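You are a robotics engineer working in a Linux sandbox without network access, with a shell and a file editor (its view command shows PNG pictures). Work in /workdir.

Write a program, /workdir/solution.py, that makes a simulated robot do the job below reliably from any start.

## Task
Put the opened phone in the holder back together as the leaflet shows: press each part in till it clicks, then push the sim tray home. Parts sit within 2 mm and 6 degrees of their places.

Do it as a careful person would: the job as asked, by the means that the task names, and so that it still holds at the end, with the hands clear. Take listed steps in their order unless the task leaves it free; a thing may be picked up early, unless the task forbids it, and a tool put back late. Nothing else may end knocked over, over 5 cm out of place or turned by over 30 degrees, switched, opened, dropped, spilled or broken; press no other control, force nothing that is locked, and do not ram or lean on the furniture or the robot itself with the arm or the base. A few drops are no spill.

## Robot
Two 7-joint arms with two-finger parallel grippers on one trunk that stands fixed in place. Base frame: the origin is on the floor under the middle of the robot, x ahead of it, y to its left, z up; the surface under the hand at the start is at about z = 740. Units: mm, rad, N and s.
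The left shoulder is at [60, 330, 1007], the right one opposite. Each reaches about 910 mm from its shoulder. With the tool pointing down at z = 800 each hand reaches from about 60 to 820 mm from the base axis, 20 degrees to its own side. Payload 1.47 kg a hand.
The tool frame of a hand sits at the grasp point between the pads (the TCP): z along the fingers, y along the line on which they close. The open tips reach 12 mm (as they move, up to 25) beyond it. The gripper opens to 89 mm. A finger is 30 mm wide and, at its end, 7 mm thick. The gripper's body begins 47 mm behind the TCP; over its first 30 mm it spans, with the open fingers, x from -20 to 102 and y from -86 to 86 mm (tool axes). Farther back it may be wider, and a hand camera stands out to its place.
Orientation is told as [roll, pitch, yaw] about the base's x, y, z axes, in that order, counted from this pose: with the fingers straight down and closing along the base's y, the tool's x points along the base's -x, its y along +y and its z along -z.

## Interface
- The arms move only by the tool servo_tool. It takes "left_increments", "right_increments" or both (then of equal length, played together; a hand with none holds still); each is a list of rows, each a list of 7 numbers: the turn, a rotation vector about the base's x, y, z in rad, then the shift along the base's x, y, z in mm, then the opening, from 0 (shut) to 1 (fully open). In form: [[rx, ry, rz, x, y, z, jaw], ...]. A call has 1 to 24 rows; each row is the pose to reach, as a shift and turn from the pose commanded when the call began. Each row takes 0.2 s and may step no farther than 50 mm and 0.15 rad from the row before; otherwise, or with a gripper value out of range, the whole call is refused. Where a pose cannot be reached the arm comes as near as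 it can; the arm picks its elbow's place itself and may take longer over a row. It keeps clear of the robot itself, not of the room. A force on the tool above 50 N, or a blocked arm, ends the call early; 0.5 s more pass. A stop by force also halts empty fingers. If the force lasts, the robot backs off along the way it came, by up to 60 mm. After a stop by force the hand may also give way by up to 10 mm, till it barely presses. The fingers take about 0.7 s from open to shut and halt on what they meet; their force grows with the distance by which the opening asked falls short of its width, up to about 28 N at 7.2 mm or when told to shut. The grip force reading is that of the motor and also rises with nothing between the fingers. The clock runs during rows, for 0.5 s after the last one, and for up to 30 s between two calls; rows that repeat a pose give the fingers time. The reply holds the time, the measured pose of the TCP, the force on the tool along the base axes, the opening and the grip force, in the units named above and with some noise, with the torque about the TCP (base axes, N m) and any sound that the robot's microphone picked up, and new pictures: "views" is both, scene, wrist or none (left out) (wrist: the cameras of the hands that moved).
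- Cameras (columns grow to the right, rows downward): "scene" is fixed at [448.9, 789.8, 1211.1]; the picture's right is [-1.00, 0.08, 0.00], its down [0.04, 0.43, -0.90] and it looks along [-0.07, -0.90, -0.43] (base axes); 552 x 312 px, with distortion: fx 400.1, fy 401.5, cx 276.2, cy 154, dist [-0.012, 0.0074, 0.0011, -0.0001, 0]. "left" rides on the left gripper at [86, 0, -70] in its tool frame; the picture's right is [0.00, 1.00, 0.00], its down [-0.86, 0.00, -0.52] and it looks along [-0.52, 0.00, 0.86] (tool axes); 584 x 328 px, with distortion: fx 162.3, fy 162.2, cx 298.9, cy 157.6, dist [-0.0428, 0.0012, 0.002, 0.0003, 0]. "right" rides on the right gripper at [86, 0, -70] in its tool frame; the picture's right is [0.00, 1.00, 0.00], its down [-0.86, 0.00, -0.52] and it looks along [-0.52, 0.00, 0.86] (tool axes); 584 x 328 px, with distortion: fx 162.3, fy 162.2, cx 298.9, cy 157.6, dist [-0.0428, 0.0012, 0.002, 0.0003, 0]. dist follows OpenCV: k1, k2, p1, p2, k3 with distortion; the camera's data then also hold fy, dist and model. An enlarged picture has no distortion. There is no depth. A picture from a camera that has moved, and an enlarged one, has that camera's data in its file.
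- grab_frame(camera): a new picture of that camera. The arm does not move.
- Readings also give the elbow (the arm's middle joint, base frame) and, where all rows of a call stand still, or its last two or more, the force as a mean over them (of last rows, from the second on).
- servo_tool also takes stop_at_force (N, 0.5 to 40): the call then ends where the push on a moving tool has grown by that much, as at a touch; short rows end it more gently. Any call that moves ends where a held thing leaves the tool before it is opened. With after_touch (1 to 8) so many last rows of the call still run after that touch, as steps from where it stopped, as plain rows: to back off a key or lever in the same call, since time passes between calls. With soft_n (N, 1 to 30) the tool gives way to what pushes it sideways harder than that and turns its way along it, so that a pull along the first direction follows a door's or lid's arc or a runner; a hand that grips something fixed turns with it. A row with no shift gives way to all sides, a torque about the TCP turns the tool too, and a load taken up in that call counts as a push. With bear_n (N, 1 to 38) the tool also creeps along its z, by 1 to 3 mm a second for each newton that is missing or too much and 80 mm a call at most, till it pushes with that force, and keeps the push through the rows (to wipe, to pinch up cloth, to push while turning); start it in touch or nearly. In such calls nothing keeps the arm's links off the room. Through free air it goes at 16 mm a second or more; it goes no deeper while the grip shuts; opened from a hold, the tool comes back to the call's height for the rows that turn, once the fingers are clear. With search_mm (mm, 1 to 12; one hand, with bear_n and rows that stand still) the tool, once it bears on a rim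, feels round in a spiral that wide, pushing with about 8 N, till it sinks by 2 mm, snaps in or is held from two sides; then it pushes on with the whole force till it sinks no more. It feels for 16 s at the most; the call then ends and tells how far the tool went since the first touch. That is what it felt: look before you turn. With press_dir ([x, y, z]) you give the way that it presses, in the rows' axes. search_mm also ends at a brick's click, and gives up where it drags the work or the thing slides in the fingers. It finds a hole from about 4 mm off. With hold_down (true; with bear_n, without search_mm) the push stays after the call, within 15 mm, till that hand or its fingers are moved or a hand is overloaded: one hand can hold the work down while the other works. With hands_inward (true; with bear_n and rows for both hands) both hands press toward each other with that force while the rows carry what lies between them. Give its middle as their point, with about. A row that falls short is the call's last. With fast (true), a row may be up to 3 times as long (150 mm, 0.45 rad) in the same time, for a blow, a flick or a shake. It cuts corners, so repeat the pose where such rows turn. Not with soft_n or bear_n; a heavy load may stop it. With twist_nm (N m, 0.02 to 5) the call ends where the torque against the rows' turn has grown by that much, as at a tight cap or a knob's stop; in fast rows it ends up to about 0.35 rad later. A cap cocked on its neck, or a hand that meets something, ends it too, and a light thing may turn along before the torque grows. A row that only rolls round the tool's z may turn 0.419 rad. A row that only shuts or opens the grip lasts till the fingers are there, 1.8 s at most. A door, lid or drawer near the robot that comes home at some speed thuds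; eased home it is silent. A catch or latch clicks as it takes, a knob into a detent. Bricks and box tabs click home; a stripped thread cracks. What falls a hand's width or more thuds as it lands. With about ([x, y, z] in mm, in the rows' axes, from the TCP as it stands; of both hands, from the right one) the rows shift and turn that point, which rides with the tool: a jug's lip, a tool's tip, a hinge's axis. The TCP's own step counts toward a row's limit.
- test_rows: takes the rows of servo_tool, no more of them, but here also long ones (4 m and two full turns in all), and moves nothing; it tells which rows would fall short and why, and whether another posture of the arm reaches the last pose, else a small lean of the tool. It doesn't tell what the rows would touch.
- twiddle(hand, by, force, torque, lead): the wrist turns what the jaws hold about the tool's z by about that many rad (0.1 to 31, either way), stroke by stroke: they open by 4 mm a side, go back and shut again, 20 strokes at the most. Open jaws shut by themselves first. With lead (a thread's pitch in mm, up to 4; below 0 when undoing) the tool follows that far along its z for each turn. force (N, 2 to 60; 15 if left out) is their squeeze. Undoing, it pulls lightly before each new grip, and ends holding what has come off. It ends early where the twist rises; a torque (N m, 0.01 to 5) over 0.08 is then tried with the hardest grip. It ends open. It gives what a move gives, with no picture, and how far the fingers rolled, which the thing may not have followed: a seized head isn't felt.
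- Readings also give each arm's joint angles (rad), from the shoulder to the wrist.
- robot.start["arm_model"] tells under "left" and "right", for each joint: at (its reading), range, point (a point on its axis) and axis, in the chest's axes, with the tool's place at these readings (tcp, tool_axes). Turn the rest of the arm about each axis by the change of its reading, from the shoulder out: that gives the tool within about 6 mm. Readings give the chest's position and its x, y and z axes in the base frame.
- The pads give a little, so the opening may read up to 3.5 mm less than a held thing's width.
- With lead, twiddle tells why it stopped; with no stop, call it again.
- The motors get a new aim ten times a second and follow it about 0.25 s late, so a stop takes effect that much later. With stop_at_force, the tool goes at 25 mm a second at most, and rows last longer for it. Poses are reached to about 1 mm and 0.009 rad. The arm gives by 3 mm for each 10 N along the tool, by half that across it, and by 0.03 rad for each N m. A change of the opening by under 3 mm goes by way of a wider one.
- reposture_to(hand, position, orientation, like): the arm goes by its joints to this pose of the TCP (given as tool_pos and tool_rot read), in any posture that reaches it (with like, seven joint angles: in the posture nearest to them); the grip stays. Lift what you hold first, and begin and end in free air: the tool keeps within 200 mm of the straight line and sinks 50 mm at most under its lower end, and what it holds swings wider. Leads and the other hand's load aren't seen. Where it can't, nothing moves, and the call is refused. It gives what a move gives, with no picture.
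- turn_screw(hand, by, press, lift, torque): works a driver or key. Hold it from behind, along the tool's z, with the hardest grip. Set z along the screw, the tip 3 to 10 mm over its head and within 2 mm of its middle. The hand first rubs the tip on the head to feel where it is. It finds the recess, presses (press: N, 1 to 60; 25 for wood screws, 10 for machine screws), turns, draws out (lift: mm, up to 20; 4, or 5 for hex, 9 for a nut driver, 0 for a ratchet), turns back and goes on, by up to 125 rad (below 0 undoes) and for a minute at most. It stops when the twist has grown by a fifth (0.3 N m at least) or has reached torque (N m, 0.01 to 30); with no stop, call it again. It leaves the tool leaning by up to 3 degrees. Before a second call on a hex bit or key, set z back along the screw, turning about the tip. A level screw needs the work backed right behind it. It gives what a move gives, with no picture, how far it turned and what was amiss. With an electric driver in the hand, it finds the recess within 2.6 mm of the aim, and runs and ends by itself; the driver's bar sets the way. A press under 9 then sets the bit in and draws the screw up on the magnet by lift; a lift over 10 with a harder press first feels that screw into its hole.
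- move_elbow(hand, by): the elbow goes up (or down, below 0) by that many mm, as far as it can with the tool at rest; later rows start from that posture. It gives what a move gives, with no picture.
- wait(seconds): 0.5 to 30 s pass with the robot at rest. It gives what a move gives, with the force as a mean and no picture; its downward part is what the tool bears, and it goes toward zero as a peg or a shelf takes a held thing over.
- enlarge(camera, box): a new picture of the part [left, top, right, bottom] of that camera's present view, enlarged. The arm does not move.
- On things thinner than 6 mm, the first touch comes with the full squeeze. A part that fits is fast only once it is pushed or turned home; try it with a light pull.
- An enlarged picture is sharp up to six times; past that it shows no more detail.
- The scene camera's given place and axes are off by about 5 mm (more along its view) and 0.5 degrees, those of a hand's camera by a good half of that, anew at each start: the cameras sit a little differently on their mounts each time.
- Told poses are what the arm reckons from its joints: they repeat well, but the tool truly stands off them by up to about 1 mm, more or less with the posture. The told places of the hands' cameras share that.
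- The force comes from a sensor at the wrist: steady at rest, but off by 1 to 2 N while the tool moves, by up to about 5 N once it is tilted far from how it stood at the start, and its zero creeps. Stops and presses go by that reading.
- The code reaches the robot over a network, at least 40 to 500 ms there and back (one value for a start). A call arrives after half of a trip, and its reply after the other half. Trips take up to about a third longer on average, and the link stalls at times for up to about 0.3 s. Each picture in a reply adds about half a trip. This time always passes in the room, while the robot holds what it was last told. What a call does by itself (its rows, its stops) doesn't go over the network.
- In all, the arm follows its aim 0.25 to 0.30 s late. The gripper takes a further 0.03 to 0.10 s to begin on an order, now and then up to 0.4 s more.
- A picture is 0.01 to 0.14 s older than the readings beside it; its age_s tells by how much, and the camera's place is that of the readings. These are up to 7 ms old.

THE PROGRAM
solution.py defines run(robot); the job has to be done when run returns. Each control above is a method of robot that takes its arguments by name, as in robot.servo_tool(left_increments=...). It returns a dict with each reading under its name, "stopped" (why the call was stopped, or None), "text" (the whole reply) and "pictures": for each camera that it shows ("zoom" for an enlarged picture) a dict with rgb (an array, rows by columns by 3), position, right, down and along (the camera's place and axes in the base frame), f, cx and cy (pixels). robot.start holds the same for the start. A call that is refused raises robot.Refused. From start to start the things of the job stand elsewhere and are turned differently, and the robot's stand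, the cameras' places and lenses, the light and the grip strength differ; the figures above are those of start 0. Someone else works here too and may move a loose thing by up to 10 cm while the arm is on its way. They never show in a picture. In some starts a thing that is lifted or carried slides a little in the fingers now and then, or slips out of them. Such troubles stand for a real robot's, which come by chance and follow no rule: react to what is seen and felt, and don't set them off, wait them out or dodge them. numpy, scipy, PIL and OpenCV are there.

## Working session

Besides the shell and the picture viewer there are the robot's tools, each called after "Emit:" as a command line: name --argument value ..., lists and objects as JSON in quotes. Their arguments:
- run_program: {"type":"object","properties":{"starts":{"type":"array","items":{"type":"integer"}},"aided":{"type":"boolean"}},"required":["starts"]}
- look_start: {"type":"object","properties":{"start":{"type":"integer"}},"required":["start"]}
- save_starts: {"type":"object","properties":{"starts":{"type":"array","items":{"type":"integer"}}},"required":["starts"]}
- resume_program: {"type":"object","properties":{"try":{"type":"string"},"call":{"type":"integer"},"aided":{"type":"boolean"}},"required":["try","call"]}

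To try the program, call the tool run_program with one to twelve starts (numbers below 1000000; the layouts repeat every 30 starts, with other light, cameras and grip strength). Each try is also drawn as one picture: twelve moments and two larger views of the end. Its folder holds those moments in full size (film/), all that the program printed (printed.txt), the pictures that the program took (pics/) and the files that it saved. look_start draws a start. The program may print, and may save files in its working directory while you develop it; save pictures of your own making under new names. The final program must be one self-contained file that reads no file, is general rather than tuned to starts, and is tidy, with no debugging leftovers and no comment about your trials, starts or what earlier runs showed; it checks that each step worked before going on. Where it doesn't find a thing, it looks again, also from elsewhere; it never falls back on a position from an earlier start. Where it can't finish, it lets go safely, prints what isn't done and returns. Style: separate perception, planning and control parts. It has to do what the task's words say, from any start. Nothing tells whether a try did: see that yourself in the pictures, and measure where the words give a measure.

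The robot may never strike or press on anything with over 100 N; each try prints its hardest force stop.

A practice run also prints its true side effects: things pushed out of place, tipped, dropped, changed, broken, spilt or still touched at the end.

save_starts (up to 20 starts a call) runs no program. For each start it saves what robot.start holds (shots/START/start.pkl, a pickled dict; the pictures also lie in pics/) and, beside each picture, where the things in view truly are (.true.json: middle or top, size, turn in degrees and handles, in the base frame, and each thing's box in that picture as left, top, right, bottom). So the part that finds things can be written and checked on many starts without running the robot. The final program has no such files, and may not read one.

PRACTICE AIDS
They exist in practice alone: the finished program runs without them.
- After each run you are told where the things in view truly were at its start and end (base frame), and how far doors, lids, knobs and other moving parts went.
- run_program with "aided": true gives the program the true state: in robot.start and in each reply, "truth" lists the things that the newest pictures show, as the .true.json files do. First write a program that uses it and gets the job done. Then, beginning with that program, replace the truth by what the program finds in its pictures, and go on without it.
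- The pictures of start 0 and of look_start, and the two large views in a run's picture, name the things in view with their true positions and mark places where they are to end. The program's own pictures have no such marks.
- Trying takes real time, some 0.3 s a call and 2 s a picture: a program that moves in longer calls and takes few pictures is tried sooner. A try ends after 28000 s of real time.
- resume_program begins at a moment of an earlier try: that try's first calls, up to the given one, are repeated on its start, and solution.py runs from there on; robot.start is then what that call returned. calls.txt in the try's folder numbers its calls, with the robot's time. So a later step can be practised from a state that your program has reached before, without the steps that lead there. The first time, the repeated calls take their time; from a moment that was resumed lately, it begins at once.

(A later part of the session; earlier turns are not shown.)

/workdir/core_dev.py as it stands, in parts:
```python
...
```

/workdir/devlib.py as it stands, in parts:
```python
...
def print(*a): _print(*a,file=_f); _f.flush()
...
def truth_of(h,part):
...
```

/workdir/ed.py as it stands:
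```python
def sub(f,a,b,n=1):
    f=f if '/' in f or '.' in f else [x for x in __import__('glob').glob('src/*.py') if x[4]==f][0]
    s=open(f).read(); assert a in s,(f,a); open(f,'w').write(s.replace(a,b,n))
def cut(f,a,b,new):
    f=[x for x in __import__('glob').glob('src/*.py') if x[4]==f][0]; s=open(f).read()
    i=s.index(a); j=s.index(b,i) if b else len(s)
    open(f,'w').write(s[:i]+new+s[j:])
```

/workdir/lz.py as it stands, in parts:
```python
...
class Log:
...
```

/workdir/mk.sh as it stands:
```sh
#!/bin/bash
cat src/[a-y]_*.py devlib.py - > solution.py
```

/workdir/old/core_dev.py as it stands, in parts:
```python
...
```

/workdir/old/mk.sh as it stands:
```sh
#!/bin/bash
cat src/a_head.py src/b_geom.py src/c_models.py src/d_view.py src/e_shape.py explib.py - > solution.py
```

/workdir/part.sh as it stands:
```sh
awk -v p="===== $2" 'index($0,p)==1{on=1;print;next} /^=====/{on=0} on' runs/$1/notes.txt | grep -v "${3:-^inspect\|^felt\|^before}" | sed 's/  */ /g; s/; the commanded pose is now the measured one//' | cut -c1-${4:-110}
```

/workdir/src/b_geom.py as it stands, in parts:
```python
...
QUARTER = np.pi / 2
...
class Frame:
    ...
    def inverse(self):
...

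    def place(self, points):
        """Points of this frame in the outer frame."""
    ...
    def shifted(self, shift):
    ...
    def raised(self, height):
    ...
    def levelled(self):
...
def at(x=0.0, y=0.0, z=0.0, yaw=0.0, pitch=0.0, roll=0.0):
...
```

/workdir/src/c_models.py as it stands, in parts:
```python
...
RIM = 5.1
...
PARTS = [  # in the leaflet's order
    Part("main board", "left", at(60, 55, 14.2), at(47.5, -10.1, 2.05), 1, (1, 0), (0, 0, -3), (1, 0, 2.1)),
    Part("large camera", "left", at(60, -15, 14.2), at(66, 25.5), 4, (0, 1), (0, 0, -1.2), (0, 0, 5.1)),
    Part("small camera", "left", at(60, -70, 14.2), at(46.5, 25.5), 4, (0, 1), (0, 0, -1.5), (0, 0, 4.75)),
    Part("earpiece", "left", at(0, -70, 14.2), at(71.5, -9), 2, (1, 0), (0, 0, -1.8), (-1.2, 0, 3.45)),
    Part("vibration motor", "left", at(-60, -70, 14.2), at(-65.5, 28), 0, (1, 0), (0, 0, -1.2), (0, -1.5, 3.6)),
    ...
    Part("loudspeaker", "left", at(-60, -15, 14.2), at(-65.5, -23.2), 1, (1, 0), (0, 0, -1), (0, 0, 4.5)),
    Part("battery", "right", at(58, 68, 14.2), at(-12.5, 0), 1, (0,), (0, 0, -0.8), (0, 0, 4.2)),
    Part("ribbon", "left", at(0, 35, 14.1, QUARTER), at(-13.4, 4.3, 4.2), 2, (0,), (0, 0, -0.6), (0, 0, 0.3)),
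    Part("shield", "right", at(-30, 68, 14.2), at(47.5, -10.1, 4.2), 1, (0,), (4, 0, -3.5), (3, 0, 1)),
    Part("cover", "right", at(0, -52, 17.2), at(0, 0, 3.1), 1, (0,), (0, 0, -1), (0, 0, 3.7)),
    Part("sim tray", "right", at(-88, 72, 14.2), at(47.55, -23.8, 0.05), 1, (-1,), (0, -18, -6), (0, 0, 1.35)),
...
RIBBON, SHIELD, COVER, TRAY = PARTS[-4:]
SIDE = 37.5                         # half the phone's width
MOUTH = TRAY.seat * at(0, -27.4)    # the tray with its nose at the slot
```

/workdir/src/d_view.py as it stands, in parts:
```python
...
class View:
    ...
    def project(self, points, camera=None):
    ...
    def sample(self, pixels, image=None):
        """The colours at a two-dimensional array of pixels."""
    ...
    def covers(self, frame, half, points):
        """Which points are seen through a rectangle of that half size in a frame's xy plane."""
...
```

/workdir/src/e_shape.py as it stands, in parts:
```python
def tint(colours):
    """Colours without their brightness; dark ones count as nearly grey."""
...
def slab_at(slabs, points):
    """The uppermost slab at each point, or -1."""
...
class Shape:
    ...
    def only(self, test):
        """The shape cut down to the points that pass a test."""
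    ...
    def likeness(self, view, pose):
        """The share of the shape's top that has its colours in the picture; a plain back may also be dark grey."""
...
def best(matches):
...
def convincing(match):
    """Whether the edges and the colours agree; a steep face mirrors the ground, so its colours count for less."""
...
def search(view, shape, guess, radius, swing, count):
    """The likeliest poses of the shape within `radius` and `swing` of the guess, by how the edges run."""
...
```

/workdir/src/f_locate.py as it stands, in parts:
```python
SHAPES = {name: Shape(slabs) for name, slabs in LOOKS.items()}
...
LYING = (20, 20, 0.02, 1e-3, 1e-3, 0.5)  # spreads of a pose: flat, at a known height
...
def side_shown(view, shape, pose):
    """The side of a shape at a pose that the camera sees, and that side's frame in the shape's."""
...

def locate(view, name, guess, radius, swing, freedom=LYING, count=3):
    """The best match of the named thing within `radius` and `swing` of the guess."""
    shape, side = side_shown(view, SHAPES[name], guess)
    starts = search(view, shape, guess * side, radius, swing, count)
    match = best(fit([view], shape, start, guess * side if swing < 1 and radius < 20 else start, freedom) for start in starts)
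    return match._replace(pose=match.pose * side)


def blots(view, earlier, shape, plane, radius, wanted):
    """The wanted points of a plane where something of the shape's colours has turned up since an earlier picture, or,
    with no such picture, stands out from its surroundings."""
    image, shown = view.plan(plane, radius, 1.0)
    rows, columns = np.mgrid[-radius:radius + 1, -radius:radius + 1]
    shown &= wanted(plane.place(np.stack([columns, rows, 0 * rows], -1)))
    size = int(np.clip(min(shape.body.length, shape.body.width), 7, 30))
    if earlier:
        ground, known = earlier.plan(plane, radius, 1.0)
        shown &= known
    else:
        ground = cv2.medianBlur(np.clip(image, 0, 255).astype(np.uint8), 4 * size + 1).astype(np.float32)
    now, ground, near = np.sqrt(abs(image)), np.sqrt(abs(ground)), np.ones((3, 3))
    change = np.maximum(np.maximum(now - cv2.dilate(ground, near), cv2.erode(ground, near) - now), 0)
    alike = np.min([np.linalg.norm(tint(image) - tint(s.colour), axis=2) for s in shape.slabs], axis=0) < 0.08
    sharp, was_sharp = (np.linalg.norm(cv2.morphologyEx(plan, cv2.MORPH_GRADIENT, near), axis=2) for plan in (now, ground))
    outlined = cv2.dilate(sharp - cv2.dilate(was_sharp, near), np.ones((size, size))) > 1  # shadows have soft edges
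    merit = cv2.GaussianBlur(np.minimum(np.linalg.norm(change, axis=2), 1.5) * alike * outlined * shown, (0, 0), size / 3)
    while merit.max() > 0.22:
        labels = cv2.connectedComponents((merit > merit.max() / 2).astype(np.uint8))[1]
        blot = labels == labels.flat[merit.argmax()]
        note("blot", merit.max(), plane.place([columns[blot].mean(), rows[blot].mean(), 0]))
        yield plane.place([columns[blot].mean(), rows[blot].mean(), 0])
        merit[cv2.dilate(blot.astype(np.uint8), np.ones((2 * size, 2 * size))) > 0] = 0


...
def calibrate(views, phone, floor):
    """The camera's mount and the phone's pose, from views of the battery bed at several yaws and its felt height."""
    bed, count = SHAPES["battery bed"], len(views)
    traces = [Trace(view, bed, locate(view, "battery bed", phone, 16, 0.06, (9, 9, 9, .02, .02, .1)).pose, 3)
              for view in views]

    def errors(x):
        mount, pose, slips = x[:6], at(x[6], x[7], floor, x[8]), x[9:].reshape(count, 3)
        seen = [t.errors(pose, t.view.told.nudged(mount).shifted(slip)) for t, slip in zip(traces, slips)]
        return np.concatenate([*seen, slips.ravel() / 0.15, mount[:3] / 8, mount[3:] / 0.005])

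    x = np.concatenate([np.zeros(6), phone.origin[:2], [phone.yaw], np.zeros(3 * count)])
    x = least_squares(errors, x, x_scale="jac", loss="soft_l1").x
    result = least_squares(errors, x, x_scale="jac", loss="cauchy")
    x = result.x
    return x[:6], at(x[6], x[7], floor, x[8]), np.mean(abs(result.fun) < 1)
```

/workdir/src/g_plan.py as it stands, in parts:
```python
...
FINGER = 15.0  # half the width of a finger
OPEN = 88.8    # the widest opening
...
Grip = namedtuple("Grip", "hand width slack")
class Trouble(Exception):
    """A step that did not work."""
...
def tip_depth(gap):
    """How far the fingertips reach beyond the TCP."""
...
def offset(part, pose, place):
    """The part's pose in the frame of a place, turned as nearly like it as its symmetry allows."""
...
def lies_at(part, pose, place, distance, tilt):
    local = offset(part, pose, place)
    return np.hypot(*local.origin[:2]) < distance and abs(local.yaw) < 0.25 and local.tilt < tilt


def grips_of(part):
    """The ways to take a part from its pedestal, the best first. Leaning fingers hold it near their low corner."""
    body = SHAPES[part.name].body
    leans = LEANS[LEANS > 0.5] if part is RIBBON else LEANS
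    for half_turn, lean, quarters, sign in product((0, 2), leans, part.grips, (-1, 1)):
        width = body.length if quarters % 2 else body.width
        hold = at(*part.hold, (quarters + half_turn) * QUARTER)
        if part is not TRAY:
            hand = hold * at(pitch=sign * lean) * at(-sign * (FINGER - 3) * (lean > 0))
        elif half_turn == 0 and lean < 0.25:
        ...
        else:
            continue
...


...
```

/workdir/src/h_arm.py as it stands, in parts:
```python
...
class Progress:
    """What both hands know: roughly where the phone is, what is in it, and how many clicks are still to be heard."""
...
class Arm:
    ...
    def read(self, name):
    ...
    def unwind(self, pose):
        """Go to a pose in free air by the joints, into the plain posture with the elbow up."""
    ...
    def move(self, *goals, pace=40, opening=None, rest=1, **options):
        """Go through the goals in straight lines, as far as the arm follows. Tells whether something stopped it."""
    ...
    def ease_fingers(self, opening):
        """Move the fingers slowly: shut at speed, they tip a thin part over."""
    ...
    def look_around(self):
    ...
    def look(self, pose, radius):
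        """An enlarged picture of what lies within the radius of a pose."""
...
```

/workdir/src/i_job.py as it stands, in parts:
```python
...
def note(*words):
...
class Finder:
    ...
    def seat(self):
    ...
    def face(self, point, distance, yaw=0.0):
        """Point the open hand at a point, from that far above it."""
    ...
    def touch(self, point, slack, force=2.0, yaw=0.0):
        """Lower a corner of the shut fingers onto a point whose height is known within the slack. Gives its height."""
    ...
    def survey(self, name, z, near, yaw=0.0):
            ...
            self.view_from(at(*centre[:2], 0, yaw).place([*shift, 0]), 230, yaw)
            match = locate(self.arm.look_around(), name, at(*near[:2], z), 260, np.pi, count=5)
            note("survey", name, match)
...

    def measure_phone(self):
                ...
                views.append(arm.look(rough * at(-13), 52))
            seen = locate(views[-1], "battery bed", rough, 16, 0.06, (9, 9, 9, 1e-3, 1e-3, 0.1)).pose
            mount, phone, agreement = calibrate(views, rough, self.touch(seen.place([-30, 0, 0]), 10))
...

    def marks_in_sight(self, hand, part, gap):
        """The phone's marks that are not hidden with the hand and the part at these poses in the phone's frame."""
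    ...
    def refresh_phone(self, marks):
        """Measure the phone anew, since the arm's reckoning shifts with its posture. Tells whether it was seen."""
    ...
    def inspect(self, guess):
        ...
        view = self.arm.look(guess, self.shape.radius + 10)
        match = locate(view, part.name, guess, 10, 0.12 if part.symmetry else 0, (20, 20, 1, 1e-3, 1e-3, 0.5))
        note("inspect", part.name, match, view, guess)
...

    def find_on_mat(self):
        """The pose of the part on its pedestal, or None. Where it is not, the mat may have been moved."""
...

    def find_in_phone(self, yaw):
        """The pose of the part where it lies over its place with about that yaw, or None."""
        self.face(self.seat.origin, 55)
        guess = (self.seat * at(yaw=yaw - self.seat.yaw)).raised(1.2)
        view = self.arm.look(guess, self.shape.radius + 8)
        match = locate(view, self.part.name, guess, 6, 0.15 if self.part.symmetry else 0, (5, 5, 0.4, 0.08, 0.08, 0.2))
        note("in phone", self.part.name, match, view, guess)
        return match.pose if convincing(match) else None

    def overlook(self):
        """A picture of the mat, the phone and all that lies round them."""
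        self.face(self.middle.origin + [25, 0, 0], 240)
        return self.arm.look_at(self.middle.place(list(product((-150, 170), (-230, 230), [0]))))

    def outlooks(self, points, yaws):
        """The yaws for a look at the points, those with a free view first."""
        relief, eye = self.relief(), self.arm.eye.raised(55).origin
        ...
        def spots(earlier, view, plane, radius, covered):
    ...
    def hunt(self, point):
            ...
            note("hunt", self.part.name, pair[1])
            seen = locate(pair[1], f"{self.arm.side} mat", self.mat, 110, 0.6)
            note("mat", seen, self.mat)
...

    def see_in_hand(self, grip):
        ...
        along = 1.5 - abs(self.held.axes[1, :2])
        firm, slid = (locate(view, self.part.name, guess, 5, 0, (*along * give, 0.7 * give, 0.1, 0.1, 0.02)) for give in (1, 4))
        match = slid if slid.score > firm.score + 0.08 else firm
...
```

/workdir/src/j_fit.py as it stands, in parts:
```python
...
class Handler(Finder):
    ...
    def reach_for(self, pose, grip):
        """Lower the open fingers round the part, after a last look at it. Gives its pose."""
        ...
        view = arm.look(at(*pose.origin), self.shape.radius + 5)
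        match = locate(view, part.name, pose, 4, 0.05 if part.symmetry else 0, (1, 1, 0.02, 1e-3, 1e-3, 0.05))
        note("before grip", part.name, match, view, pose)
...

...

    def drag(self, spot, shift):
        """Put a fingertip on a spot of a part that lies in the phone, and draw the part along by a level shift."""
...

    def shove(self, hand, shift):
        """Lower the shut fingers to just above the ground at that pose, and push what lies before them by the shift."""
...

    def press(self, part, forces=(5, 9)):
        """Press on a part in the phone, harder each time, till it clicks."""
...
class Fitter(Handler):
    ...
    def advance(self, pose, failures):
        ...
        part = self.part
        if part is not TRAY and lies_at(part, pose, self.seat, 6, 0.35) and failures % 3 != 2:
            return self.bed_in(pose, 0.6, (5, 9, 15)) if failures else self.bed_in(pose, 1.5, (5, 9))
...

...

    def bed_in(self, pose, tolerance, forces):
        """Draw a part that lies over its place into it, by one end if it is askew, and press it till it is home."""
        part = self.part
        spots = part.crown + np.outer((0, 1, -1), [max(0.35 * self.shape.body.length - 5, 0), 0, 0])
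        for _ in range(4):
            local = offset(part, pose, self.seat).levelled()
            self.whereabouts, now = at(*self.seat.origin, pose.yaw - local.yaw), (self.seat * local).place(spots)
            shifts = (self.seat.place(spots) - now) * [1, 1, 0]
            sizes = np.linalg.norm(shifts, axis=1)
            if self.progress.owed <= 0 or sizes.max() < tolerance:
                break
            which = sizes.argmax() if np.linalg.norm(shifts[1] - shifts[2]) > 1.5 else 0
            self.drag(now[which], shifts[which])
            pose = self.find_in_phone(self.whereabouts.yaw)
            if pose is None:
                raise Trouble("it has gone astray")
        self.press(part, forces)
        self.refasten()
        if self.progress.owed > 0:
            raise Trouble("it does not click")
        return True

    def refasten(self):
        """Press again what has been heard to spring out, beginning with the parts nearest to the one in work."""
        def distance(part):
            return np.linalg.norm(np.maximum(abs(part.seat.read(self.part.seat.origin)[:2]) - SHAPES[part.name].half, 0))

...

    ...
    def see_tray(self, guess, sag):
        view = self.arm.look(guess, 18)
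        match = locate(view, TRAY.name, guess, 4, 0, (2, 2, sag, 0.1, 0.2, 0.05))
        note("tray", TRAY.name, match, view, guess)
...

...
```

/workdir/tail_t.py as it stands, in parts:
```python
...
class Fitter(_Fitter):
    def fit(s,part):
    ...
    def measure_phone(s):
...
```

View /workdir/pics/a.png

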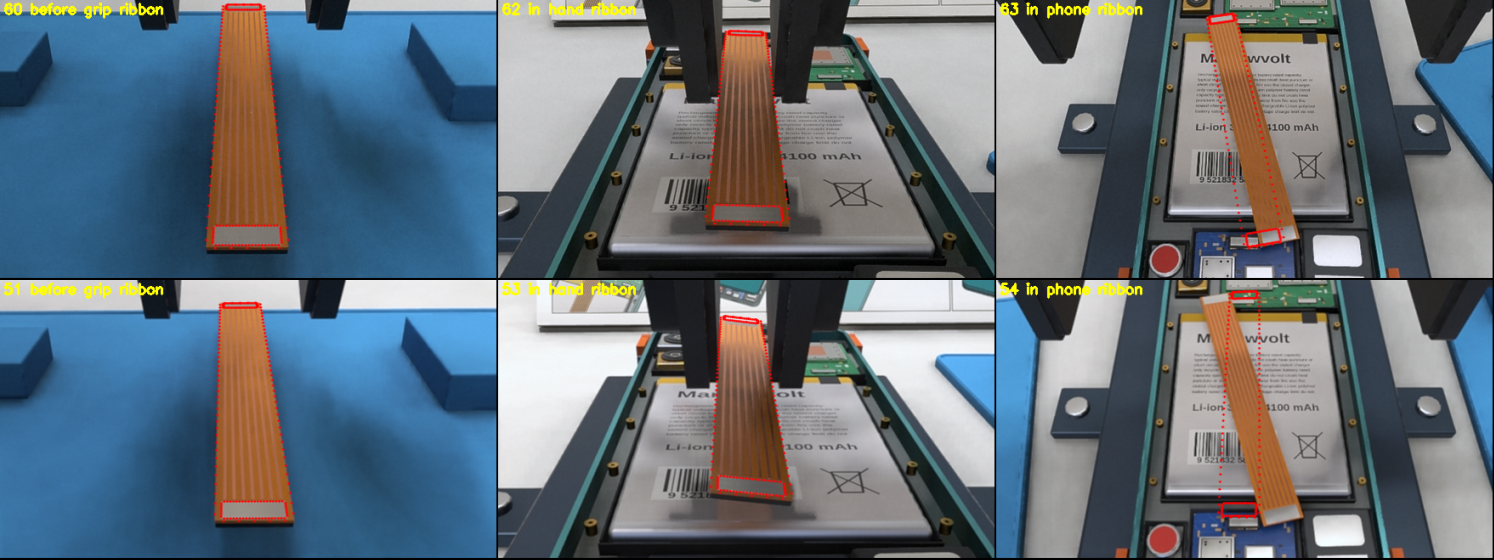

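```bash
cd /workdir; cat > land.py <<'EOF'
# landing statistics: land.py RUNPREFIX... ; first set-down of each part
import sys,glob,re,numpy as np,collections
R=collections.defaultdict(list)
for pre in sys.argv[2:]:
  for d in sorted(glob.glob(f'runs/{pre}*')):
    part=None
    try: L=open(d+'/notes.txt').read().split('\n')
    except: continue
    for l in L:
        if l.startswith('====='): part=l[6:].rsplit(' ',1)[0]; hand=down=None; done=False; lean=0
        v=lambda: [float(x) for x in re.search(r'\[([^\]]*)\]',l)[1].split()]
        if l.startswith('* pinch') or l.startswith('* DROP'): done=True
        if part and not done:
            if l.startswith('grip'): lean=float(l.split()[-1])
            if l.startswith('in hand'): hand=v()
            if l.startswith('down'): down=(float(l.split()[-1]),v())
            if l.startswith('in phone') and down: R[part].append((d[5:],lean,hand,down,v(),l.split(']')[-1])); done=True
for p,rs in R.items():
    a=np.array([r[4] for r in rs]); h=np.array([r[3][0] for r in rs])
    if sys.argv[1]=='-': print('%-16s n%2d drop %.1f(%.1f) u %.1f(%.1f) v %.1f(%.1f) yaw %.1f(%.1f) worst %.1f'%(p,len(rs),h.mean(),h.std(),a[:,0].mean(),a[:,0].std(),a[:,1].mean(),a[:,1].std(),a[:,5].mean(),a[:,5].std(),np.hypot(a[:,0],a[:,1]).max()))
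    elif sys.argv[1] in p:
        for r in rs: print(r[0],'lean',r[1],'hand',r[2],'drop',r[3][0],r[3][1][:2],'->',r[4],r[5])
EOF
python land.py - 030 031 026; echo; python land.py - 033 042; python land.py motor 026 030 031 033 042; python land.py shield 042; python land.py charging 042
```

```text
main board       n10 drop 3.7(1.2) u -0.1(0.3) v 0.1(0.4) yaw -0.2(0.4) worst 0.8
large camera     n 7 drop 5.6(0.4) u 0.5(0.2) v 0.0(0.3) yaw 0.3(0.6) worst 0.9
small camera     n 7 drop 5.5(0.6) u 0.2(0.3) v 0.1(0.3) yaw 0.0(0.9) worst 0.8
earpiece         n 7 drop 4.6(1.4) u -0.3(0.4) v 0.1(0.4) yaw -0.3(0.7) worst 0.9
vibration motor  n 7 drop 5.6(0.7) u -0.3(2.0) v 0.5(0.3) yaw -0.7(2.1) worst 3.5
charging board   n 5 drop 6.0(1.3) u 0.2(0.2) v -0.0(0.2) yaw -0.1(0.4) worst 0.4
loudspeaker      n 4 drop 5.6(0.2) u -0.1(0.3) v 0.3(0.3) yaw -0.0(0.9) worst 0.8
battery          n 4 drop 5.4(0.5) u 0.8(0.6) v -0.2(0.2) yaw -0.2(0.2) worst 1.3
ribbon           n 4 drop 4.4(0.1) u 0.5(0.2) v 0.1(0.2) yaw -1.5(2.0) worst 0.8
shield           n 4 drop 5.8(0.2) u -0.5(0.5) v 0.1(0.4) yaw -0.5(0.5) worst 1.3
cover            n 4 drop 4.8(1.7) u 0.1(0.4) v 0.2(0.8) yaw -0.0(0.2) worst 1.6

main board       n 7 drop 6.0(1.4) u -0.1(0.3) v 0.4(0.3) yaw 0.0(0.3) worst 1.2
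large camera     n 7 drop 6.1(0.7) u 0.6(0.5) v 0.1(0.4) yaw -0.2(1.0) worst 1.4
small camera     n 7 drop 6.9(0.6) u 0.2(0.8) v -0.0(0.3) yaw 0.6(2.5) worst 1.5
earpiece         n 7 drop 5.9(1.1) u -0.1(0.8) v -0.1(0.1) yaw 0.2(0.7) worst 1.5
vibration motor  n 7 drop 7.7(0.9) u -0.6(1.8) v -0.2(0.4) yaw 0.6(3.2) worst 4.6
charging board   n 7 drop 9.5(0.9) u 0.3(0.3) v -0.1(0.2) yaw -0.0(0.6) worst 0.8
loudspeaker      n 7 drop 6.4(0.8) u 0.0(0.4) v 0.0(0.2) yaw 0.4(1.0) worst 0.8
battery          n 7 drop 5.4(0.8) u 1.2(0.3) v -0.2(0.2) yaw -0.2(0.2) worst 1.7
ribbon           n 7 drop 2.7(0.8) u 0.6(0.9) v 0.4(0.7) yaw 1.3(3.4) worst 2.5
shield           n 7 drop 5.6(0.7) u -0.3(0.6) v -0.3(0.3) yaw 0.7(1.3) worst 1.7
cover            n 4 drop 3.0(0.9) u 0.7(1.1) v -1.0(0.3) yaw -0.0(0.0) worst 2.7
026_start3 lean 0.0 hand [-0.3, 0.6, -0.0, 0.8, -7.1, -0.0] drop 7.29 [-0.2, 0.16] -> [0.2, 0.7, 1.0, 0.4, -0.0, -2.0]  s0.95 c0.86 #24
030_start14 lean 0.0 hand [-0.1, 0.7, -0.5, 0.7, -0.0, 0.0] drop 5.26 [1.11, 0.09] -> [0.5, 0.7, 1.0, 0.5, 0.1, 2.0]  s0.95 c0.86 #24
030_start2 lean 0.0 hand [0.1, 0.3, 0.5, 1.1, -8.0, -0.0] drop 5.4 [0.26, -0.22] -> [-0.4, 0.7, 1.0, 0.3, 0.0, -3.6]  s0.90 c0.87 #24
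030_start21 lean 0.0 hand [-0.2, 0.6, 0.2, 0.7, 8.4, 0.0] drop 5.27 [-0.51, -0.42] -> [-3.5, -0.1, 1.0, 0.2, 13.8, -1.0]  s0.90 c0.85 #24
030_start23 lean 0.0 hand [0.1, 0.8, 0.3, 0.4, -13.1, -0.0] drop 5.22 [-0.02, -0.09] -> [3.2, 0.3, 1.0, -0.3, -5.1, 1.9]  s0.92 c0.85 #24
030_start5 lean 0.0 hand [0.1, 0.3, 0.3, 0.0, 3.8, 0.0] drop 5.18 [0.15, -0.35] -> [-2.5, 0.4, 1.0, 5.0, 3.0, 1.0]  s0.80 c0.82 #24
030_start8 lean 0.0 hand [-0.1, 0.3, -0.1, 0.8, -0.5, 0.0] drop 5.59 [-0.43, -0.22] -> [0.1, 0.6, 1.0, 0.2, -0.1, -2.9]  s0.91 c0.86 #24
033_start12 lean 0.0 hand [-0.1, 0.8, -0.3, 0.2, -3.9, 0.0] drop 6.98 [-0.24, 0.14] -> [0.6, -0.0, -0.0, -0.1, 0.3, 4.4]  s0.88 c0.87 #24
042_start121 lean 0.0 hand [-0.2, 0.4, 0.2, 0.7, 8.3, 0.0] drop 8.84 [0.35, 0.2] -> [-4.5, -0.8, 0.0, 0.0, 20.7, 3.2]  s0.77 c0.80 #29
042_start124 lean 0.0 hand [0.2, 0.7, -0.6, -0.1, 0.0, 0.0] drop 6.05 [-0.15, 0.09] -> [-0.1, 0.2, -0.0, -0.0, -0.3, 2.9]  s0.84 c0.86 #29
042_start127 lean 0.0 hand [-0.1, 0.5, 0.7, -0.2, -7.9, -0.0] drop 8.7 [-0.3, -0.28] -> [0.7, -0.4, -0.1, -0.1, 0.2, -1.6]  s0.97 c0.87 #29
042_start130 lean 0.0 hand [-0.2, 0.1, -0.0, 0.4, 6.9, -0.0] drop 7.92 [-0.31, -0.22] -> [-1.8, -0.8, 0.0, 0.2, 5.1, 0.6]  s0.95 c0.84 #29
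042_start139 lean 0.0 hand [-0.3, 0.8, -0.2, 0.7, -4.8, 0.0] drop 7.75 [-0.1, 0.36] -> [0.0, 0.3, -0.0, -0.1, -0.3, -5.9]  s0.88 c0.86 #29
042_start147 lean 0.0 hand [-0.2, 0.5, 0.2, 1.1, -3.3, 0.0] drop 7.63 [-0.09, 0.28] -> [1.2, -0.2, -0.0, -0.4, 0.0, 0.3]  s0.92 c0.88 #29
042_start121 lean 0.0 hand [0.2, -1.1, 0.4, -2.6, 0.8, 0.5] drop 5.42 [-0.18, 0.13] -> [0.2, -0.5, 0.6, -0.1, -0.1, -0.5]  s0.96 c1.00 #73
042_start124 lean 0.0 hand [-0.7, -0.6, -0.2, -0.3, 0.1, -0.1] drop 5.2 [-0.07, -0.46] -> [0.0, -0.4, 0.2, -0.1, -0.0, 0.3]  s0.80 c1.00 #60
042_start127 lean 0.0 hand [-1.5, 0.5, 1.1, 1.8, 0.5, 0.0] drop 6.78 [0.32, -0.04] -> [0.1, -0.2, 0.7, -0.2, -0.3, 0.6]  s0.74 c1.00 #59
042_start130 lean 0.0 hand [-0.2, 0.3, 0.2, 0.2, -0.2, 0.1] drop 5.91 [-0.23, 0.18] -> [-0.6, -0.0, 1.0, -0.0, -0.3, 0.4]  s0.93 c1.00 #82
042_start139 lean 8.0 hand [-2.2, -0.7, 1.7, -1.6, 1.0, -0.5] drop 5.79 [-0.09, -0.25] -> [-1.1, -0.4, 0.6, -0.2, 0.1, 0.2]  s0.95 c1.00 #59
042_start147 lean 14.0 hand [0.1, -0.7, 0.2, 0.0, -0.1, -0.2] drop 5.38 [-0.31, -0.26] -> [-1.4, -0.9, 0.4, -0.0, 0.2, 3.7]  s0.97 c1.00 #106
042_start121 lean 0.0 hand [-0.1, 0.5, 0.1, 0.2, 1.7, 0.0] drop 8.9 [-0.1, -0.16] -> [0.5, -0.1, 0.2, -0.1, -0.2, -0.1]  s0.85 c0.70 #45
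042_start124 lean 0.0 hand [0.1, -0.1, 0.4, 0.5, 1.8, -0.1] drop 9.06 [-0.2, -0.01] -> [0.3, -0.2, 0.2, 0.0, 0.1, 0.6]  s0.81 c0.76 #35
042_start127 lean 0.0 hand [-0.2, 0.3, 0.1, 0.3, 1.7, -0.1] drop 8.92 [0.04, -0.06] -> [0.3, -0.0, 0.1, 0.2, 0.0, 0.1]  s0.84 c0.75 #35
042_start130 lean 0.0 hand [-0.4, -0.2, 0.2, 0.0, 4.1, -0.3] drop 10.25 [-0.28, -0.46] -> [-0.4, 0.1, 0.0, -0.0, -0.2, 0.4]  s0.87 c0.73 #36
042_start139 lean 0.0 hand [-0.2, 0.7, -0.9, -0.2, 2.0, 0.5] drop 8.27 [-0.37, 0.01] -> [0.5, 0.2, 0.2, -0.3, -0.5, 0.4]  s0.82 c0.71 #35
042_start147 lean 0.0 hand [-0.1, 0.3, 0.4, 0.4, 0.9, 0.6] drop 9.51 [0.08, 0.02] -> [0.8, -0.0, 0.3, -1.3, 5.5, -0.2]  s0.60 c0.59 #35
```

```bash
cd /workdir; ./part.sh 042_start130 cover "^inspect\|^felt\|^overview" 100 | head -20; ./part.sh 042_start139 cover "^inspect\|^felt\|^overview" 100 | head -20; ./part.sh 042_start147 charging "^inspect\|^felt\|^overview\|^suspect\|^confirm\|^hunt" 100 | head -30;  python lz.py 042_start147 3 0.85 35 37 38 f; cp pics/a.png pics/a1.png; python lz.py 042_start139 3 0.85 64 65 35 f; python -c "
import cv2,numpy as np
cv2.imwrite('pics/a.png',np.vstack([cv2.imread('pics/a1.png'),cv2.imread('pics/a.png')]))"
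```

```text
===== cover 991/829s
before grip cover [-0. 0.3 -0. -0. 0. -0.1] s0.92 c0.96 #85
grip 74.80 11.0 0
 ! stopped in row 11 (right hand): the held thing left the tool [-5.39 50.28 -6.34 -0. 0. -0. ] 70.8
RETRY it left the fingers
hunt cover #86
mat [ 0.3 0.7 -0. 0. 0. 0.1] s0.99 c0.88
blot 1.41 [ 563.72 -229.69 748.34]
blot 0.36 [ 601.71 -278.82 748.34]
suspect cover [ 571.8 -243.8 748.1 -1. ] s0.94 c0.99 8.21 #87
confirm cover [-0.2 0.3 0.4 -0.5 0.3 -0.2] s0.92 c0.99 #88
confirm cover [-0.3 -0.4 1.3 0.2 0.4 0.9] s0.81 c0.97 #89
* both cover [ 571.4 -243.8 749.7 -1.1] s0.76 c0.97 10.32 7.38
* found [ 11.09 -194.08 12.7 ] tilt 7 err [-1. -0. 0.] true tilt 7 869s
* shoved [44.99 -0.87 -0. ] [41.18 -0.76 1.12] [-0.5 -0.9 0.4]
hunt cover #90
mat [ 0.2 0.7 -0. 0. 0. 0.1] s0.99 c0.88
blot 1.41 [ 583.95 -235.03 748.34]
blot 0.52 [535.53 -57.83 748.34]
suspect cover [ 586.1 -248.2 747.6 -2.7] s0.94 c0.99 8.68 #91
===== cover 858/652s
before grip cover [ 0.2 0.1 -0. -0. -0. -0.2] s0.72 c0.96 #62
grip 74.80 16.0 0
approach cover [-1.4 0.9 -0.8 -0.1 -0. -0.3] s0.72 c0.80 [0.4 0.81 0.03] #63
in hand cover [ 0.1 -0.5 0.1 -2.1 0.2 -0. ] s0.81 c0.91 #64
down True [ 0.5 -0.03 -0. ] 1.96
down True [ 0.1 -0.23 -0. ] 3.27
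in phone cover [ 2.5 -0.9 0.2 -0.6 1. -0. ] s0.93 c0.88 #65
* dragged [-2.51 0.88 -0. ] [ 2.1 -1.3 2.7]
in phone cover [ 2.5 -0.8 0.2 -0.6 1. 0.1] s0.94 c0.88 #66
* dragged [-2.53 0.75 -0. ] [ 2.1 -1.5 2.3]
in phone cover [ 0.3 -0.6 0.7 -0.2 0.2 0. ] s1.00 c0.90 #67
press 3 2.78 1
 ! heard: snap
press 5 1.57 0
===== charging board 371/299s
before grip charging board [-0.2 -0.4 0. -0. -0. 0. ] s0.97 c0.76 #32
grip 18.00 6.2 0
approach charging board [ 0.6 0.1 0.1 0.1 -0.1 -0. ] s0.83 c0.98 [0.22 0.65 0.31] #33
in hand charging board [-0.1 0.3 0.4 0.4 0.9 0.6] s0.78 c0.44 #34
down True [ 0.08 0.02 -0. ] 9.51
in phone charging board [ 0.8 -0. 0.3 -1.3 5.5 -0.2] s0.60 c0.59 #35
mat [-0.1 -0.5 -0. -0. 0. 0.1] s0.92 c0.85
blot 1.08 [593.56 45.03 748.49]
blot 0.32 [644.12 345.78 748.49]
* both charging board [594. 54.8 772. -0.4] s0.64 c0.56 32.53 3.45
* both charging board [594.2 54.9 771.8 -0.4] s0.66 c0.58 32.35 2.89
blot 1.48 [422.02 -46.78 748.49]
blot 1.47 [714.83 -1.92 748.49]
blot 1.48 [428.38 23.04 748.49]
blot 1.47 [631.39 31.44 748.49]
* TRUTH [{'centre': [595.0, 55.0, 773.0], 'yaw': -90.0, 'tilt': 0, 'foot_top_z': [771.0, 775.0], 'si
RETRY it is nowhere to be seen
in phone charging board [ 0.7 -0. 0.3 -1. 5.6 0.1] s0.62 c0.55 #81
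 ! heard: snap
* dragged [-0.66 0.03 -0. ] [1.5 0.8 2.6]
in phone charging board [-0.7 0. -0.2 -0. 0.5 0.1] s0.80 c0.52 #82
press 3 0.13 0
```

View /workdir/pics/a.png

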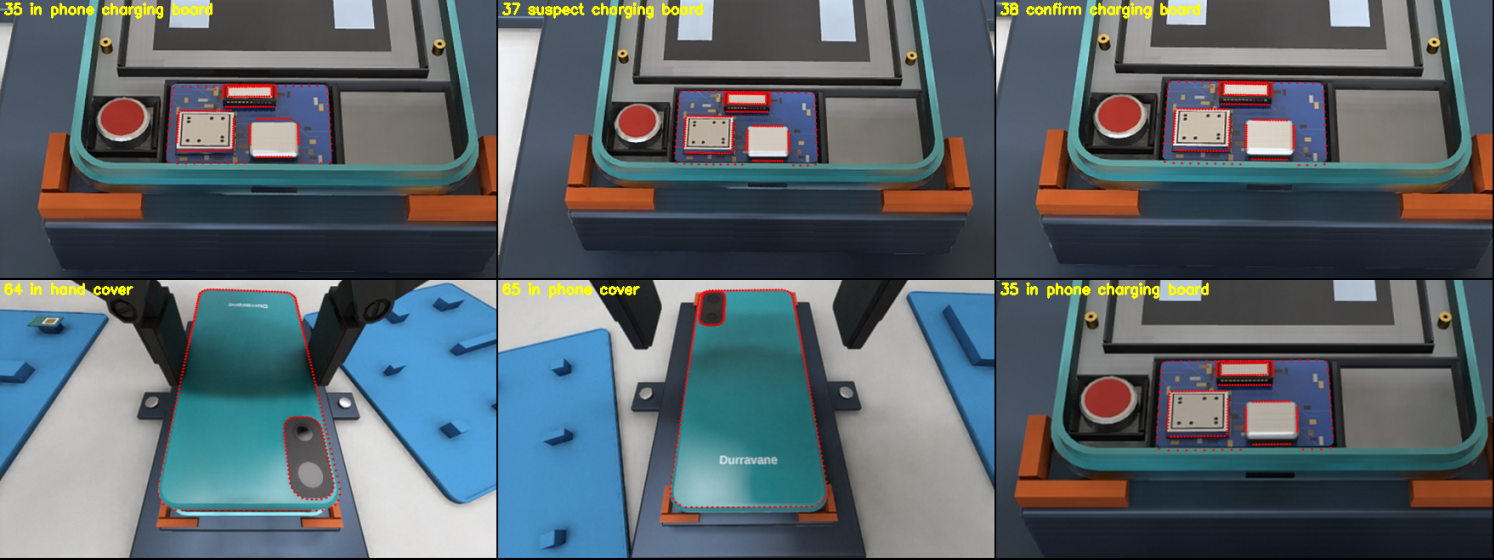

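```bash
cd /workdir; python land.py cover 026 030 031 033 034 036 039 042 | cut -c1-100;  grep -h "slid" runs/04[12]*/notes.txt runs/033*/notes.txt | cut -c1-90; grep -H "left the tool" runs/0[34]*/notes.txt | sed 's/: *! stopped in//; s/the held thing left the tool//; s/notes.txt//; s/; the comm.*one//' | cut -c1-110; cat > o_tmp.py <<'EOF'
from lz import *
import collections
C=collections.defaultdict(list); K=collections.defaultdict(list)
for d in sorted(glob.glob('runs/042*'))+['runs/041_start3','runs/033_start12']:
    L=Log(d[5:])
    for i,(p,tag,name) in enumerate(L.ix):
        if tag in('inspect','in phone'):
            e=L[i]; sh=SHAPES[name]; v=e['view']; col=v.sample(v.project(e['pose'].place(sh.spots))[None])[0]; own=slab_at(sh.slabs,sh.spots[:,:2])
            K[name].append(sh.likeness(v,e['pose']))
            for k in set(own):
                if (own==k).mean()>.08: C[name,k].append(np.median(col[own==k],0))
for (n,k),c in C.items():
    c=np.array(c); t=np.linalg.norm(tint(c)-tint(SHAPES[n].slabs[k].colour),axis=1)
    if np.percentile(t,90)>.05: print(n,k,SHAPES[n].slabs[k].colour,np.median(c,0).round(),'dist',np.percentile(t,[50,90,100]).round(3),'own',np.percentile(np.linalg.norm(tint(c)-tint(np.median(c,0)),axis=1),[50,90,100]).round(3))
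print({n:np.round(np.min(k),2).item() for n,k in K.items()})
EOF
python o_tmp.py
```

```text
026_start3 lean 0.0 hand [0.3, -0.2, -0.1, 0.8, -0.0, -0.3] drop 3.05 [-0.08, 0.15] -> [-0.5, 0.2, 1
030_start14 lean 0.0 hand [0.4, -0.7, -0.4, -0.6, 0.1, 0.4] drop 5.8 [0.21, -0.28] -> [0.1, -0.8, 1.
030_start5 lean 0.0 hand [0.0, 0.8, -0.2, 0.7, -0.1, -0.1] drop 3.3 [0.27, -0.27] -> [0.1, 0.2, 0.9,
030_start8 lean 0.0 hand [0.9, 0.6, -2.5, 0.3, 0.3, 0.0] drop 7.21 [0.09, 0.23] -> [0.7, 1.4, 1.9, -
039_start19 lean 0.0 hand [0.1, -0.3, -0.3, -1.2, -0.2, -0.0] drop 2.37 [0.09, -0.13] -> [-0.9, 0.4,
039_start6 lean 0.0 hand [0.3, 0.2, -0.2, -0.7, -0.1, 0.1] drop 0.3 [-0.96, 0.04] -> [-0.6, 0.2, -0.
042_start121 lean 0.0 hand [0.5, -0.7, -0.6, -1.0, -0.2, -0.0] drop 1.58 [0.04, 0.32] -> [0.4, -0.5,
042_start124 lean 0.0 hand [0.2, -0.2, -0.8, -0.7, 0.0, -0.2] drop 2.97 [-0.11, -0.09] -> [-0.3, -1.
042_start127 lean 0.0 hand [-0.5, 0.5, -0.0, 1.6, -0.3, 0.5] drop 4.18 [0.23, 0.08] -> [-0.0, -1.4, 
042_start139 lean 0.0 hand [0.1, -0.5, 0.1, -2.1, 0.2, -0.0] drop 3.27 [0.1, -0.23] -> [2.5, -0.9, 0
in hand large camera [ 2.2 -0.  -1.6  0.2 -1.6  0. ] s0.86 c1.00 slid #10
runs/030_start2/ row 10 (left hand):  [520.6   18.3  810.5   91.62] 14.90 0.1
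runs/030_start2/:TROUBLE stopped in row 10 (left hand): 
runs/030_start20/ row 10 (left hand):  [465.1  117.6  810.2   90.18] 30.00 0.1
runs/030_start20/:TROUBLE stopped in row 10 (left hand): 
runs/032_start0/ row 4 (left hand):  [ 4.02  0.43 -5.36 -0.    0.   -0.  ] 29.20 [-0.58  0.6   1.02  2.38  0.7
runs/032_start0/ row 4 (left hand):  [  8.83   0.81 -10.76   0.     0.    -0.  ] 20.70 [ 0.49  0.82  0.29  1.3
runs/032_start0/ row 14 (left hand):  [-0.15  4.65 -0.68  0.02  0.    0.  ] 14.80 [ 0.81  0.36 -0.28  2.33  1.
runs/033_start12/ row 14 (left hand):  [ 0.46  0.05  0.08  0.   -0.   -0.  ] 9.60 [ 0.38  0.87  0.01  1.34 -0.
runs/033_start12/ row 14 (right hand):  [-0.07 -0.48  0.38  0.   -0.    0.  ] 70.80 [ 0.21  0.68  0.09  1.52 -
runs/034_start12/ row 10 (right hand):  [-4.65 53.8   0.09  0.   -0.    0.02] 70.80 [ 0.09  0.69  0.04  1.54 -
runs/036_start42/ row 7 (right hand):  [18.06 -2.83 20.35 -0.   -0.   -0.  ] 72.00 [ 0.1   0.47  0.13  2.51  0
runs/040_start6/ row 12 (left hand):  [ 0.41  0.2   0.53 -0.    0.   -0.  ] 6.30 [-0.3   1.56  1.22  0.97 -0.3
runs/041_start3/ row 12 (right hand):  [ 9.08 59.93 -7.28  0.   -0.    0.07] 70.80 [-0.37  0.32  0.72  2.22 -0
runs/042_start130/ row 11 (right hand):  [-5.39 50.28 -6.34 -0.    0.   -0.  ] 70.80 [ 0.22  0.41  0.11  1.97 
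main board 0 (50, 112, 75) [54. 89. 65.] dist [0.06 0.07 0.07] own [0.01 0.02 0.03]
earpiece 1 (200, 128, 98) [153. 100.  77.] dist [0.01 0.19 0.26] own [0.01 0.18 0.25]
vibration motor 0 (165, 165, 172) [133. 116. 111.] dist [0.04 0.07 0.09] own [0.01 0.03 0.05]
charging board 0 (55, 80, 150) [ 63.  83. 123.] dist [0.07 0.11 0.11] own [0.01 0.04 0.05]
{'main board': 0.88, 'large camera': 1.0, 'small camera': 0.92, 'earpiece': 0.34, 'vibration motor': 0.8, 'charging board': 0.52, 'loudspeaker': 1.0, 'battery': 0.97, 'ribbon': 0.58, 'shield': 1.0, 'cover': 0.87, 'sim tray': 1.0}
```

```bash
cd /workdir; rm o_tmp.py; cat > /tmp/e4.py <<'EOF'
from ed import *
import re
sub('c','(50, 112, 75)','(52, 100, 68)'); sub('c','(55, 80, 150)','(62, 82, 128)'); sub('c','(165, 165, 172)','(150, 140, 140)')
sub('c','(0,), (0, 0, -1), (0, 0, 3.7))','(0,), (0, 0, -3), (0, 0, 3.7))')
sub('c','(0,), (0, 0, -0.8), (0, 0, 4.2))','(0,), (0, 0, -1.8), (0, 0, 4.2))')
cut('f','def locate(view','def blots(','''def locate(view, shape, guess, radius, swing, freedom=LYING, count=3):
    """The best match of a shape within `radius` and `swing` of the guess."""
    shape, side = side_shown(view, shape, guess)
    guess, near = guess * side, swing < 1 and radius < 20
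    match = best(fit([view], shape, start, guess if near else start, freedom)
                 for start in search(view, shape, guess, radius, swing, count))
    return match._replace(pose=match.pose * side)


''')
sub('f','locate(view, "battery bed", phone','locate(view, bed, phone')
sub('i','locate(self.arm.look_around(), name,','locate(self.arm.look_around(), SHAPES[name],')
sub('i','locate(views[-1], "battery bed",','locate(views[-1], SHAPES["battery bed"],')
sub('i','locate(view, part.name, guess, 10,','locate(view, self.shape, guess, 10,')
sub('i','locate(pair[1], f"{self.arm.side} mat",','locate(pair[1], SHAPES[f"{self.arm.side} mat"],')
sub('i','locate(view, self.part.name, guess, 5, 0,','locate(view, self.shape, guess, 5, 0,')
sub('j','locate(view, part.name, pose, 4,','locate(view, self.shape, pose, 4,')
sub('j','locate(view, TRAY.name, guess,','locate(view, self.shape, guess,')
cut('i','    def find_in_phone(self','    def overlook(self','''    def find_in_phone(self, yaw):
        """The pose of the part where it lies over its place with about that yaw, or None."""
        arm, part, shape = self.arm, self.part, self.shape
        self.face(self.seat.origin, 55)
        marks = self.marks_in_sight(self.phone.inverse() * arm.pose, part.seat.raised(2), OPEN)
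        if marks:
            self.refresh_phone(marks)
        guess = (self.seat * at(yaw=yaw - self.seat.yaw)).raised(1.2)
        view = arm.look(guess, shape.radius + 8)
        if part is not COVER:
            shape = shape.only(lambda points: view.covers(self.phone.raised(RIM), (75, 35), guess.place(points)))
        match = locate(view, shape, guess, 6, 0.35 if part.symmetry else 0, (5, 5, 0.4, 0.08, 0.08, 0.3))
        note("in phone", part.name, match, view, guess)
        return match.pose if convincing(match) else None

''')
cut('j','    def drag(self','    def shove(self','''    def drag(self, spot, shift, swing=0.0):
        """Put a fingertip on a spot of a part that lies in the phone, and draw and turn the part with it."""
        arm = self.arm
        self.touch(spot, 4.5)
        pressed, pivot = arm.aim.raised(-1.4), at(*spot)
        goal = pivot.shifted(shift + 0.7 * shift / max(np.linalg.norm(shift), 1)) * at(yaw=swing) * pivot.inverse() * pressed
        arm.move(pressed, goal, pace=1.5, stop_at_force=8)
        note("* dragged", shift, np.degrees(swing), arm.read("wrist_force"))
        arm.move(arm.aim.raised(3), arm.aim.raised(14), pace=11, rest=0)

''')
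cut('j','    def bed_in(self','    def refasten(self','''    def bed_in(self, pose, tolerance, forces):
        """Draw a part that lies over its place into it, and press it. Tells whether it is home."""
        part = self.part
        for _ in range(4):
            local = offset(part, pose, self.seat).levelled()
            self.whereabouts = at(*self.seat.origin, pose.yaw - local.yaw)
            ready = lined_up(part, local, tolerance) or self.progress.owed <= 0 and sits(part, local)
            if ready:
                break
            spot = (self.seat * local).place(part.crown)
            self.drag(spot, (self.seat.place(part.crown) - spot) * [1, 1, 0], -local.yaw)
            pose = self.find_in_phone(self.whereabouts.yaw)
            if pose is None:
                raise Trouble("it has gone astray")
        self.press(part, forces)
        self.refasten()
        if self.progress.owed > 0:
            raise Trouble("it does not click")
        if not ready:
            pose = self.find_in_phone(self.whereabouts.yaw)
            if pose is None or not sits(part, offset(part, pose, self.seat)):
                raise Trouble("it sits askew")
        return True

''')
sub('g','''def grips_of(part):''','''def lined_up(part, local, tolerance):
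    """Whether a part at that pose in its place's frame is fit to be pressed; only a pocket guides it further."""
    swing = min(tolerance / SHAPES[part.name].radius, 0.06) if part is not RIBBON else 0.04
    return np.hypot(*local.origin[:2]) < min(tolerance, 1.1 if part in UNGUIDED else 2) and abs(local.yaw) < swing


def sits(part, local):
    """Whether a part that has clicked at that pose in its place's frame may stay so."""
    return np.hypot(*local.origin[:2]) < (1.4 if part in UNGUIDED else 3) and abs(local.yaw) < 0.07


def grips_of(part):''')
sub('c','''SIDE = 37.5 ''','''UNGUIDED = RIBBON, SHIELD           # they have no pocket
SIDE = 37.5 ''')
sub('j','lies_at(part, pose, self.seat, 6, 0.35)','lies_at(part, pose, self.seat, 6, 0.5)')
sub('g','abs(local.yaw) < 0.25 and','abs(local.yaw) < 0.4 and')
EOF
python /tmp/e4.py; grep -n "locate(" src/*.py | cut -c1-120; cat > tail_m.py <<'EOF'
# motor roll experiment
def run(robot):
    progress=Progress(); h=Fitter(robot,'left',progress); a=h.arm
    a.unwind(h.rest); h.measure_phone(); part=h.part=PARTS[4]
    pose=h.find_on_mat(); rest=h.mat*part.rest; pose=rest*offset(part,pose,rest); out={}
    V=[(-1.2,0,2.5),(-0.2,0,2.5),(-2.8,0,2.5),(-1.2,0,1.2),(-1.2,0,6),(0.3,30,2.5),(0.8,48,2.5)]
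    try:
      for rep in range(5):
        for z,lean,sq in V:
            l=np.radians(lean); grip=Grip(at(0,0,z,QUARTER)*at(pitch=-l)*at((FINGER-3)*(l>0))*at(z=tip_depth(10)),10,0)
            pose=h.reach_for(pose,grip); pose=rest*offset(part,pose,rest); g=a.aim
            a.ease_fingers(10-sq); a.move(g.raised(3),pace=4)
            t=truth_of(h,part); out.setdefault((z,lean,sq),[]).append(t[0]['tilt'] if t else -1)
            a.move(g.raised(0.2),pace=3); a.ease_fingers(16); a.move(g.raised(16),pace=8)
    except (Trouble,TimeUp) as t: _print('ended',t)
    for k,v in out.items(): _print(k,v)
EOF
(cat tail_m.py; echo "LIMIT=400") | ./mk.sh
```

```text
src/f_locate.py:17:def locate(view, shape, guess, radius, swing, freedom=LYING, count=3):
src/f_locate.py:134:    traces = [Trace(view, bed, locate(view, bed, phone, 16, 0.06, (9, 9, 9, .02, .02, .1)).pose, 3)
src/i_job.py:76:            match = locate(self.arm.look_around(), SHAPES[name], at(*near[:2], z), 260, np.pi, count=5)
src/i_job.py:92:            seen = locate(views[-1], SHAPES["battery bed"], rough, 16, 0.06, (9, 9, 9, 1e-3, 1e-3, 0.1))
src/i_job.py:123:        match = locate(view, self.shape, guess, 10, 0.12 if part.symmetry else 0, (20, 20, 1, 1e-3, 1e-
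src/i_job.py:154:        match = locate(view, shape, guess, 6, 0.35 if part.symmetry else 0, (5, 5, 0.4, 0.08, 0.08, 0.3
src/i_job.py:240:            seen = locate(pair[1], SHAPES[f"{self.arm.side} mat"], self.mat, 110, 0.6)
src/i_job.py:259:        firm, slid = (locate(view, self.shape, guess, 5, 0, (*along * give, 0.7 * give, 0.1, 0.1, 0.02)
src/j_fit.py:21:        match = locate(view, self.shape, pose, 4, 0.05 if part.symmetry else 0, (1, 1, 0.02, 1e-3, 1e-3,
src/j_fit.py:273:        match = locate(view, self.shape, guess, 4, 0, (2, 2, sag, 0.1, 0.2, 0.05))
```

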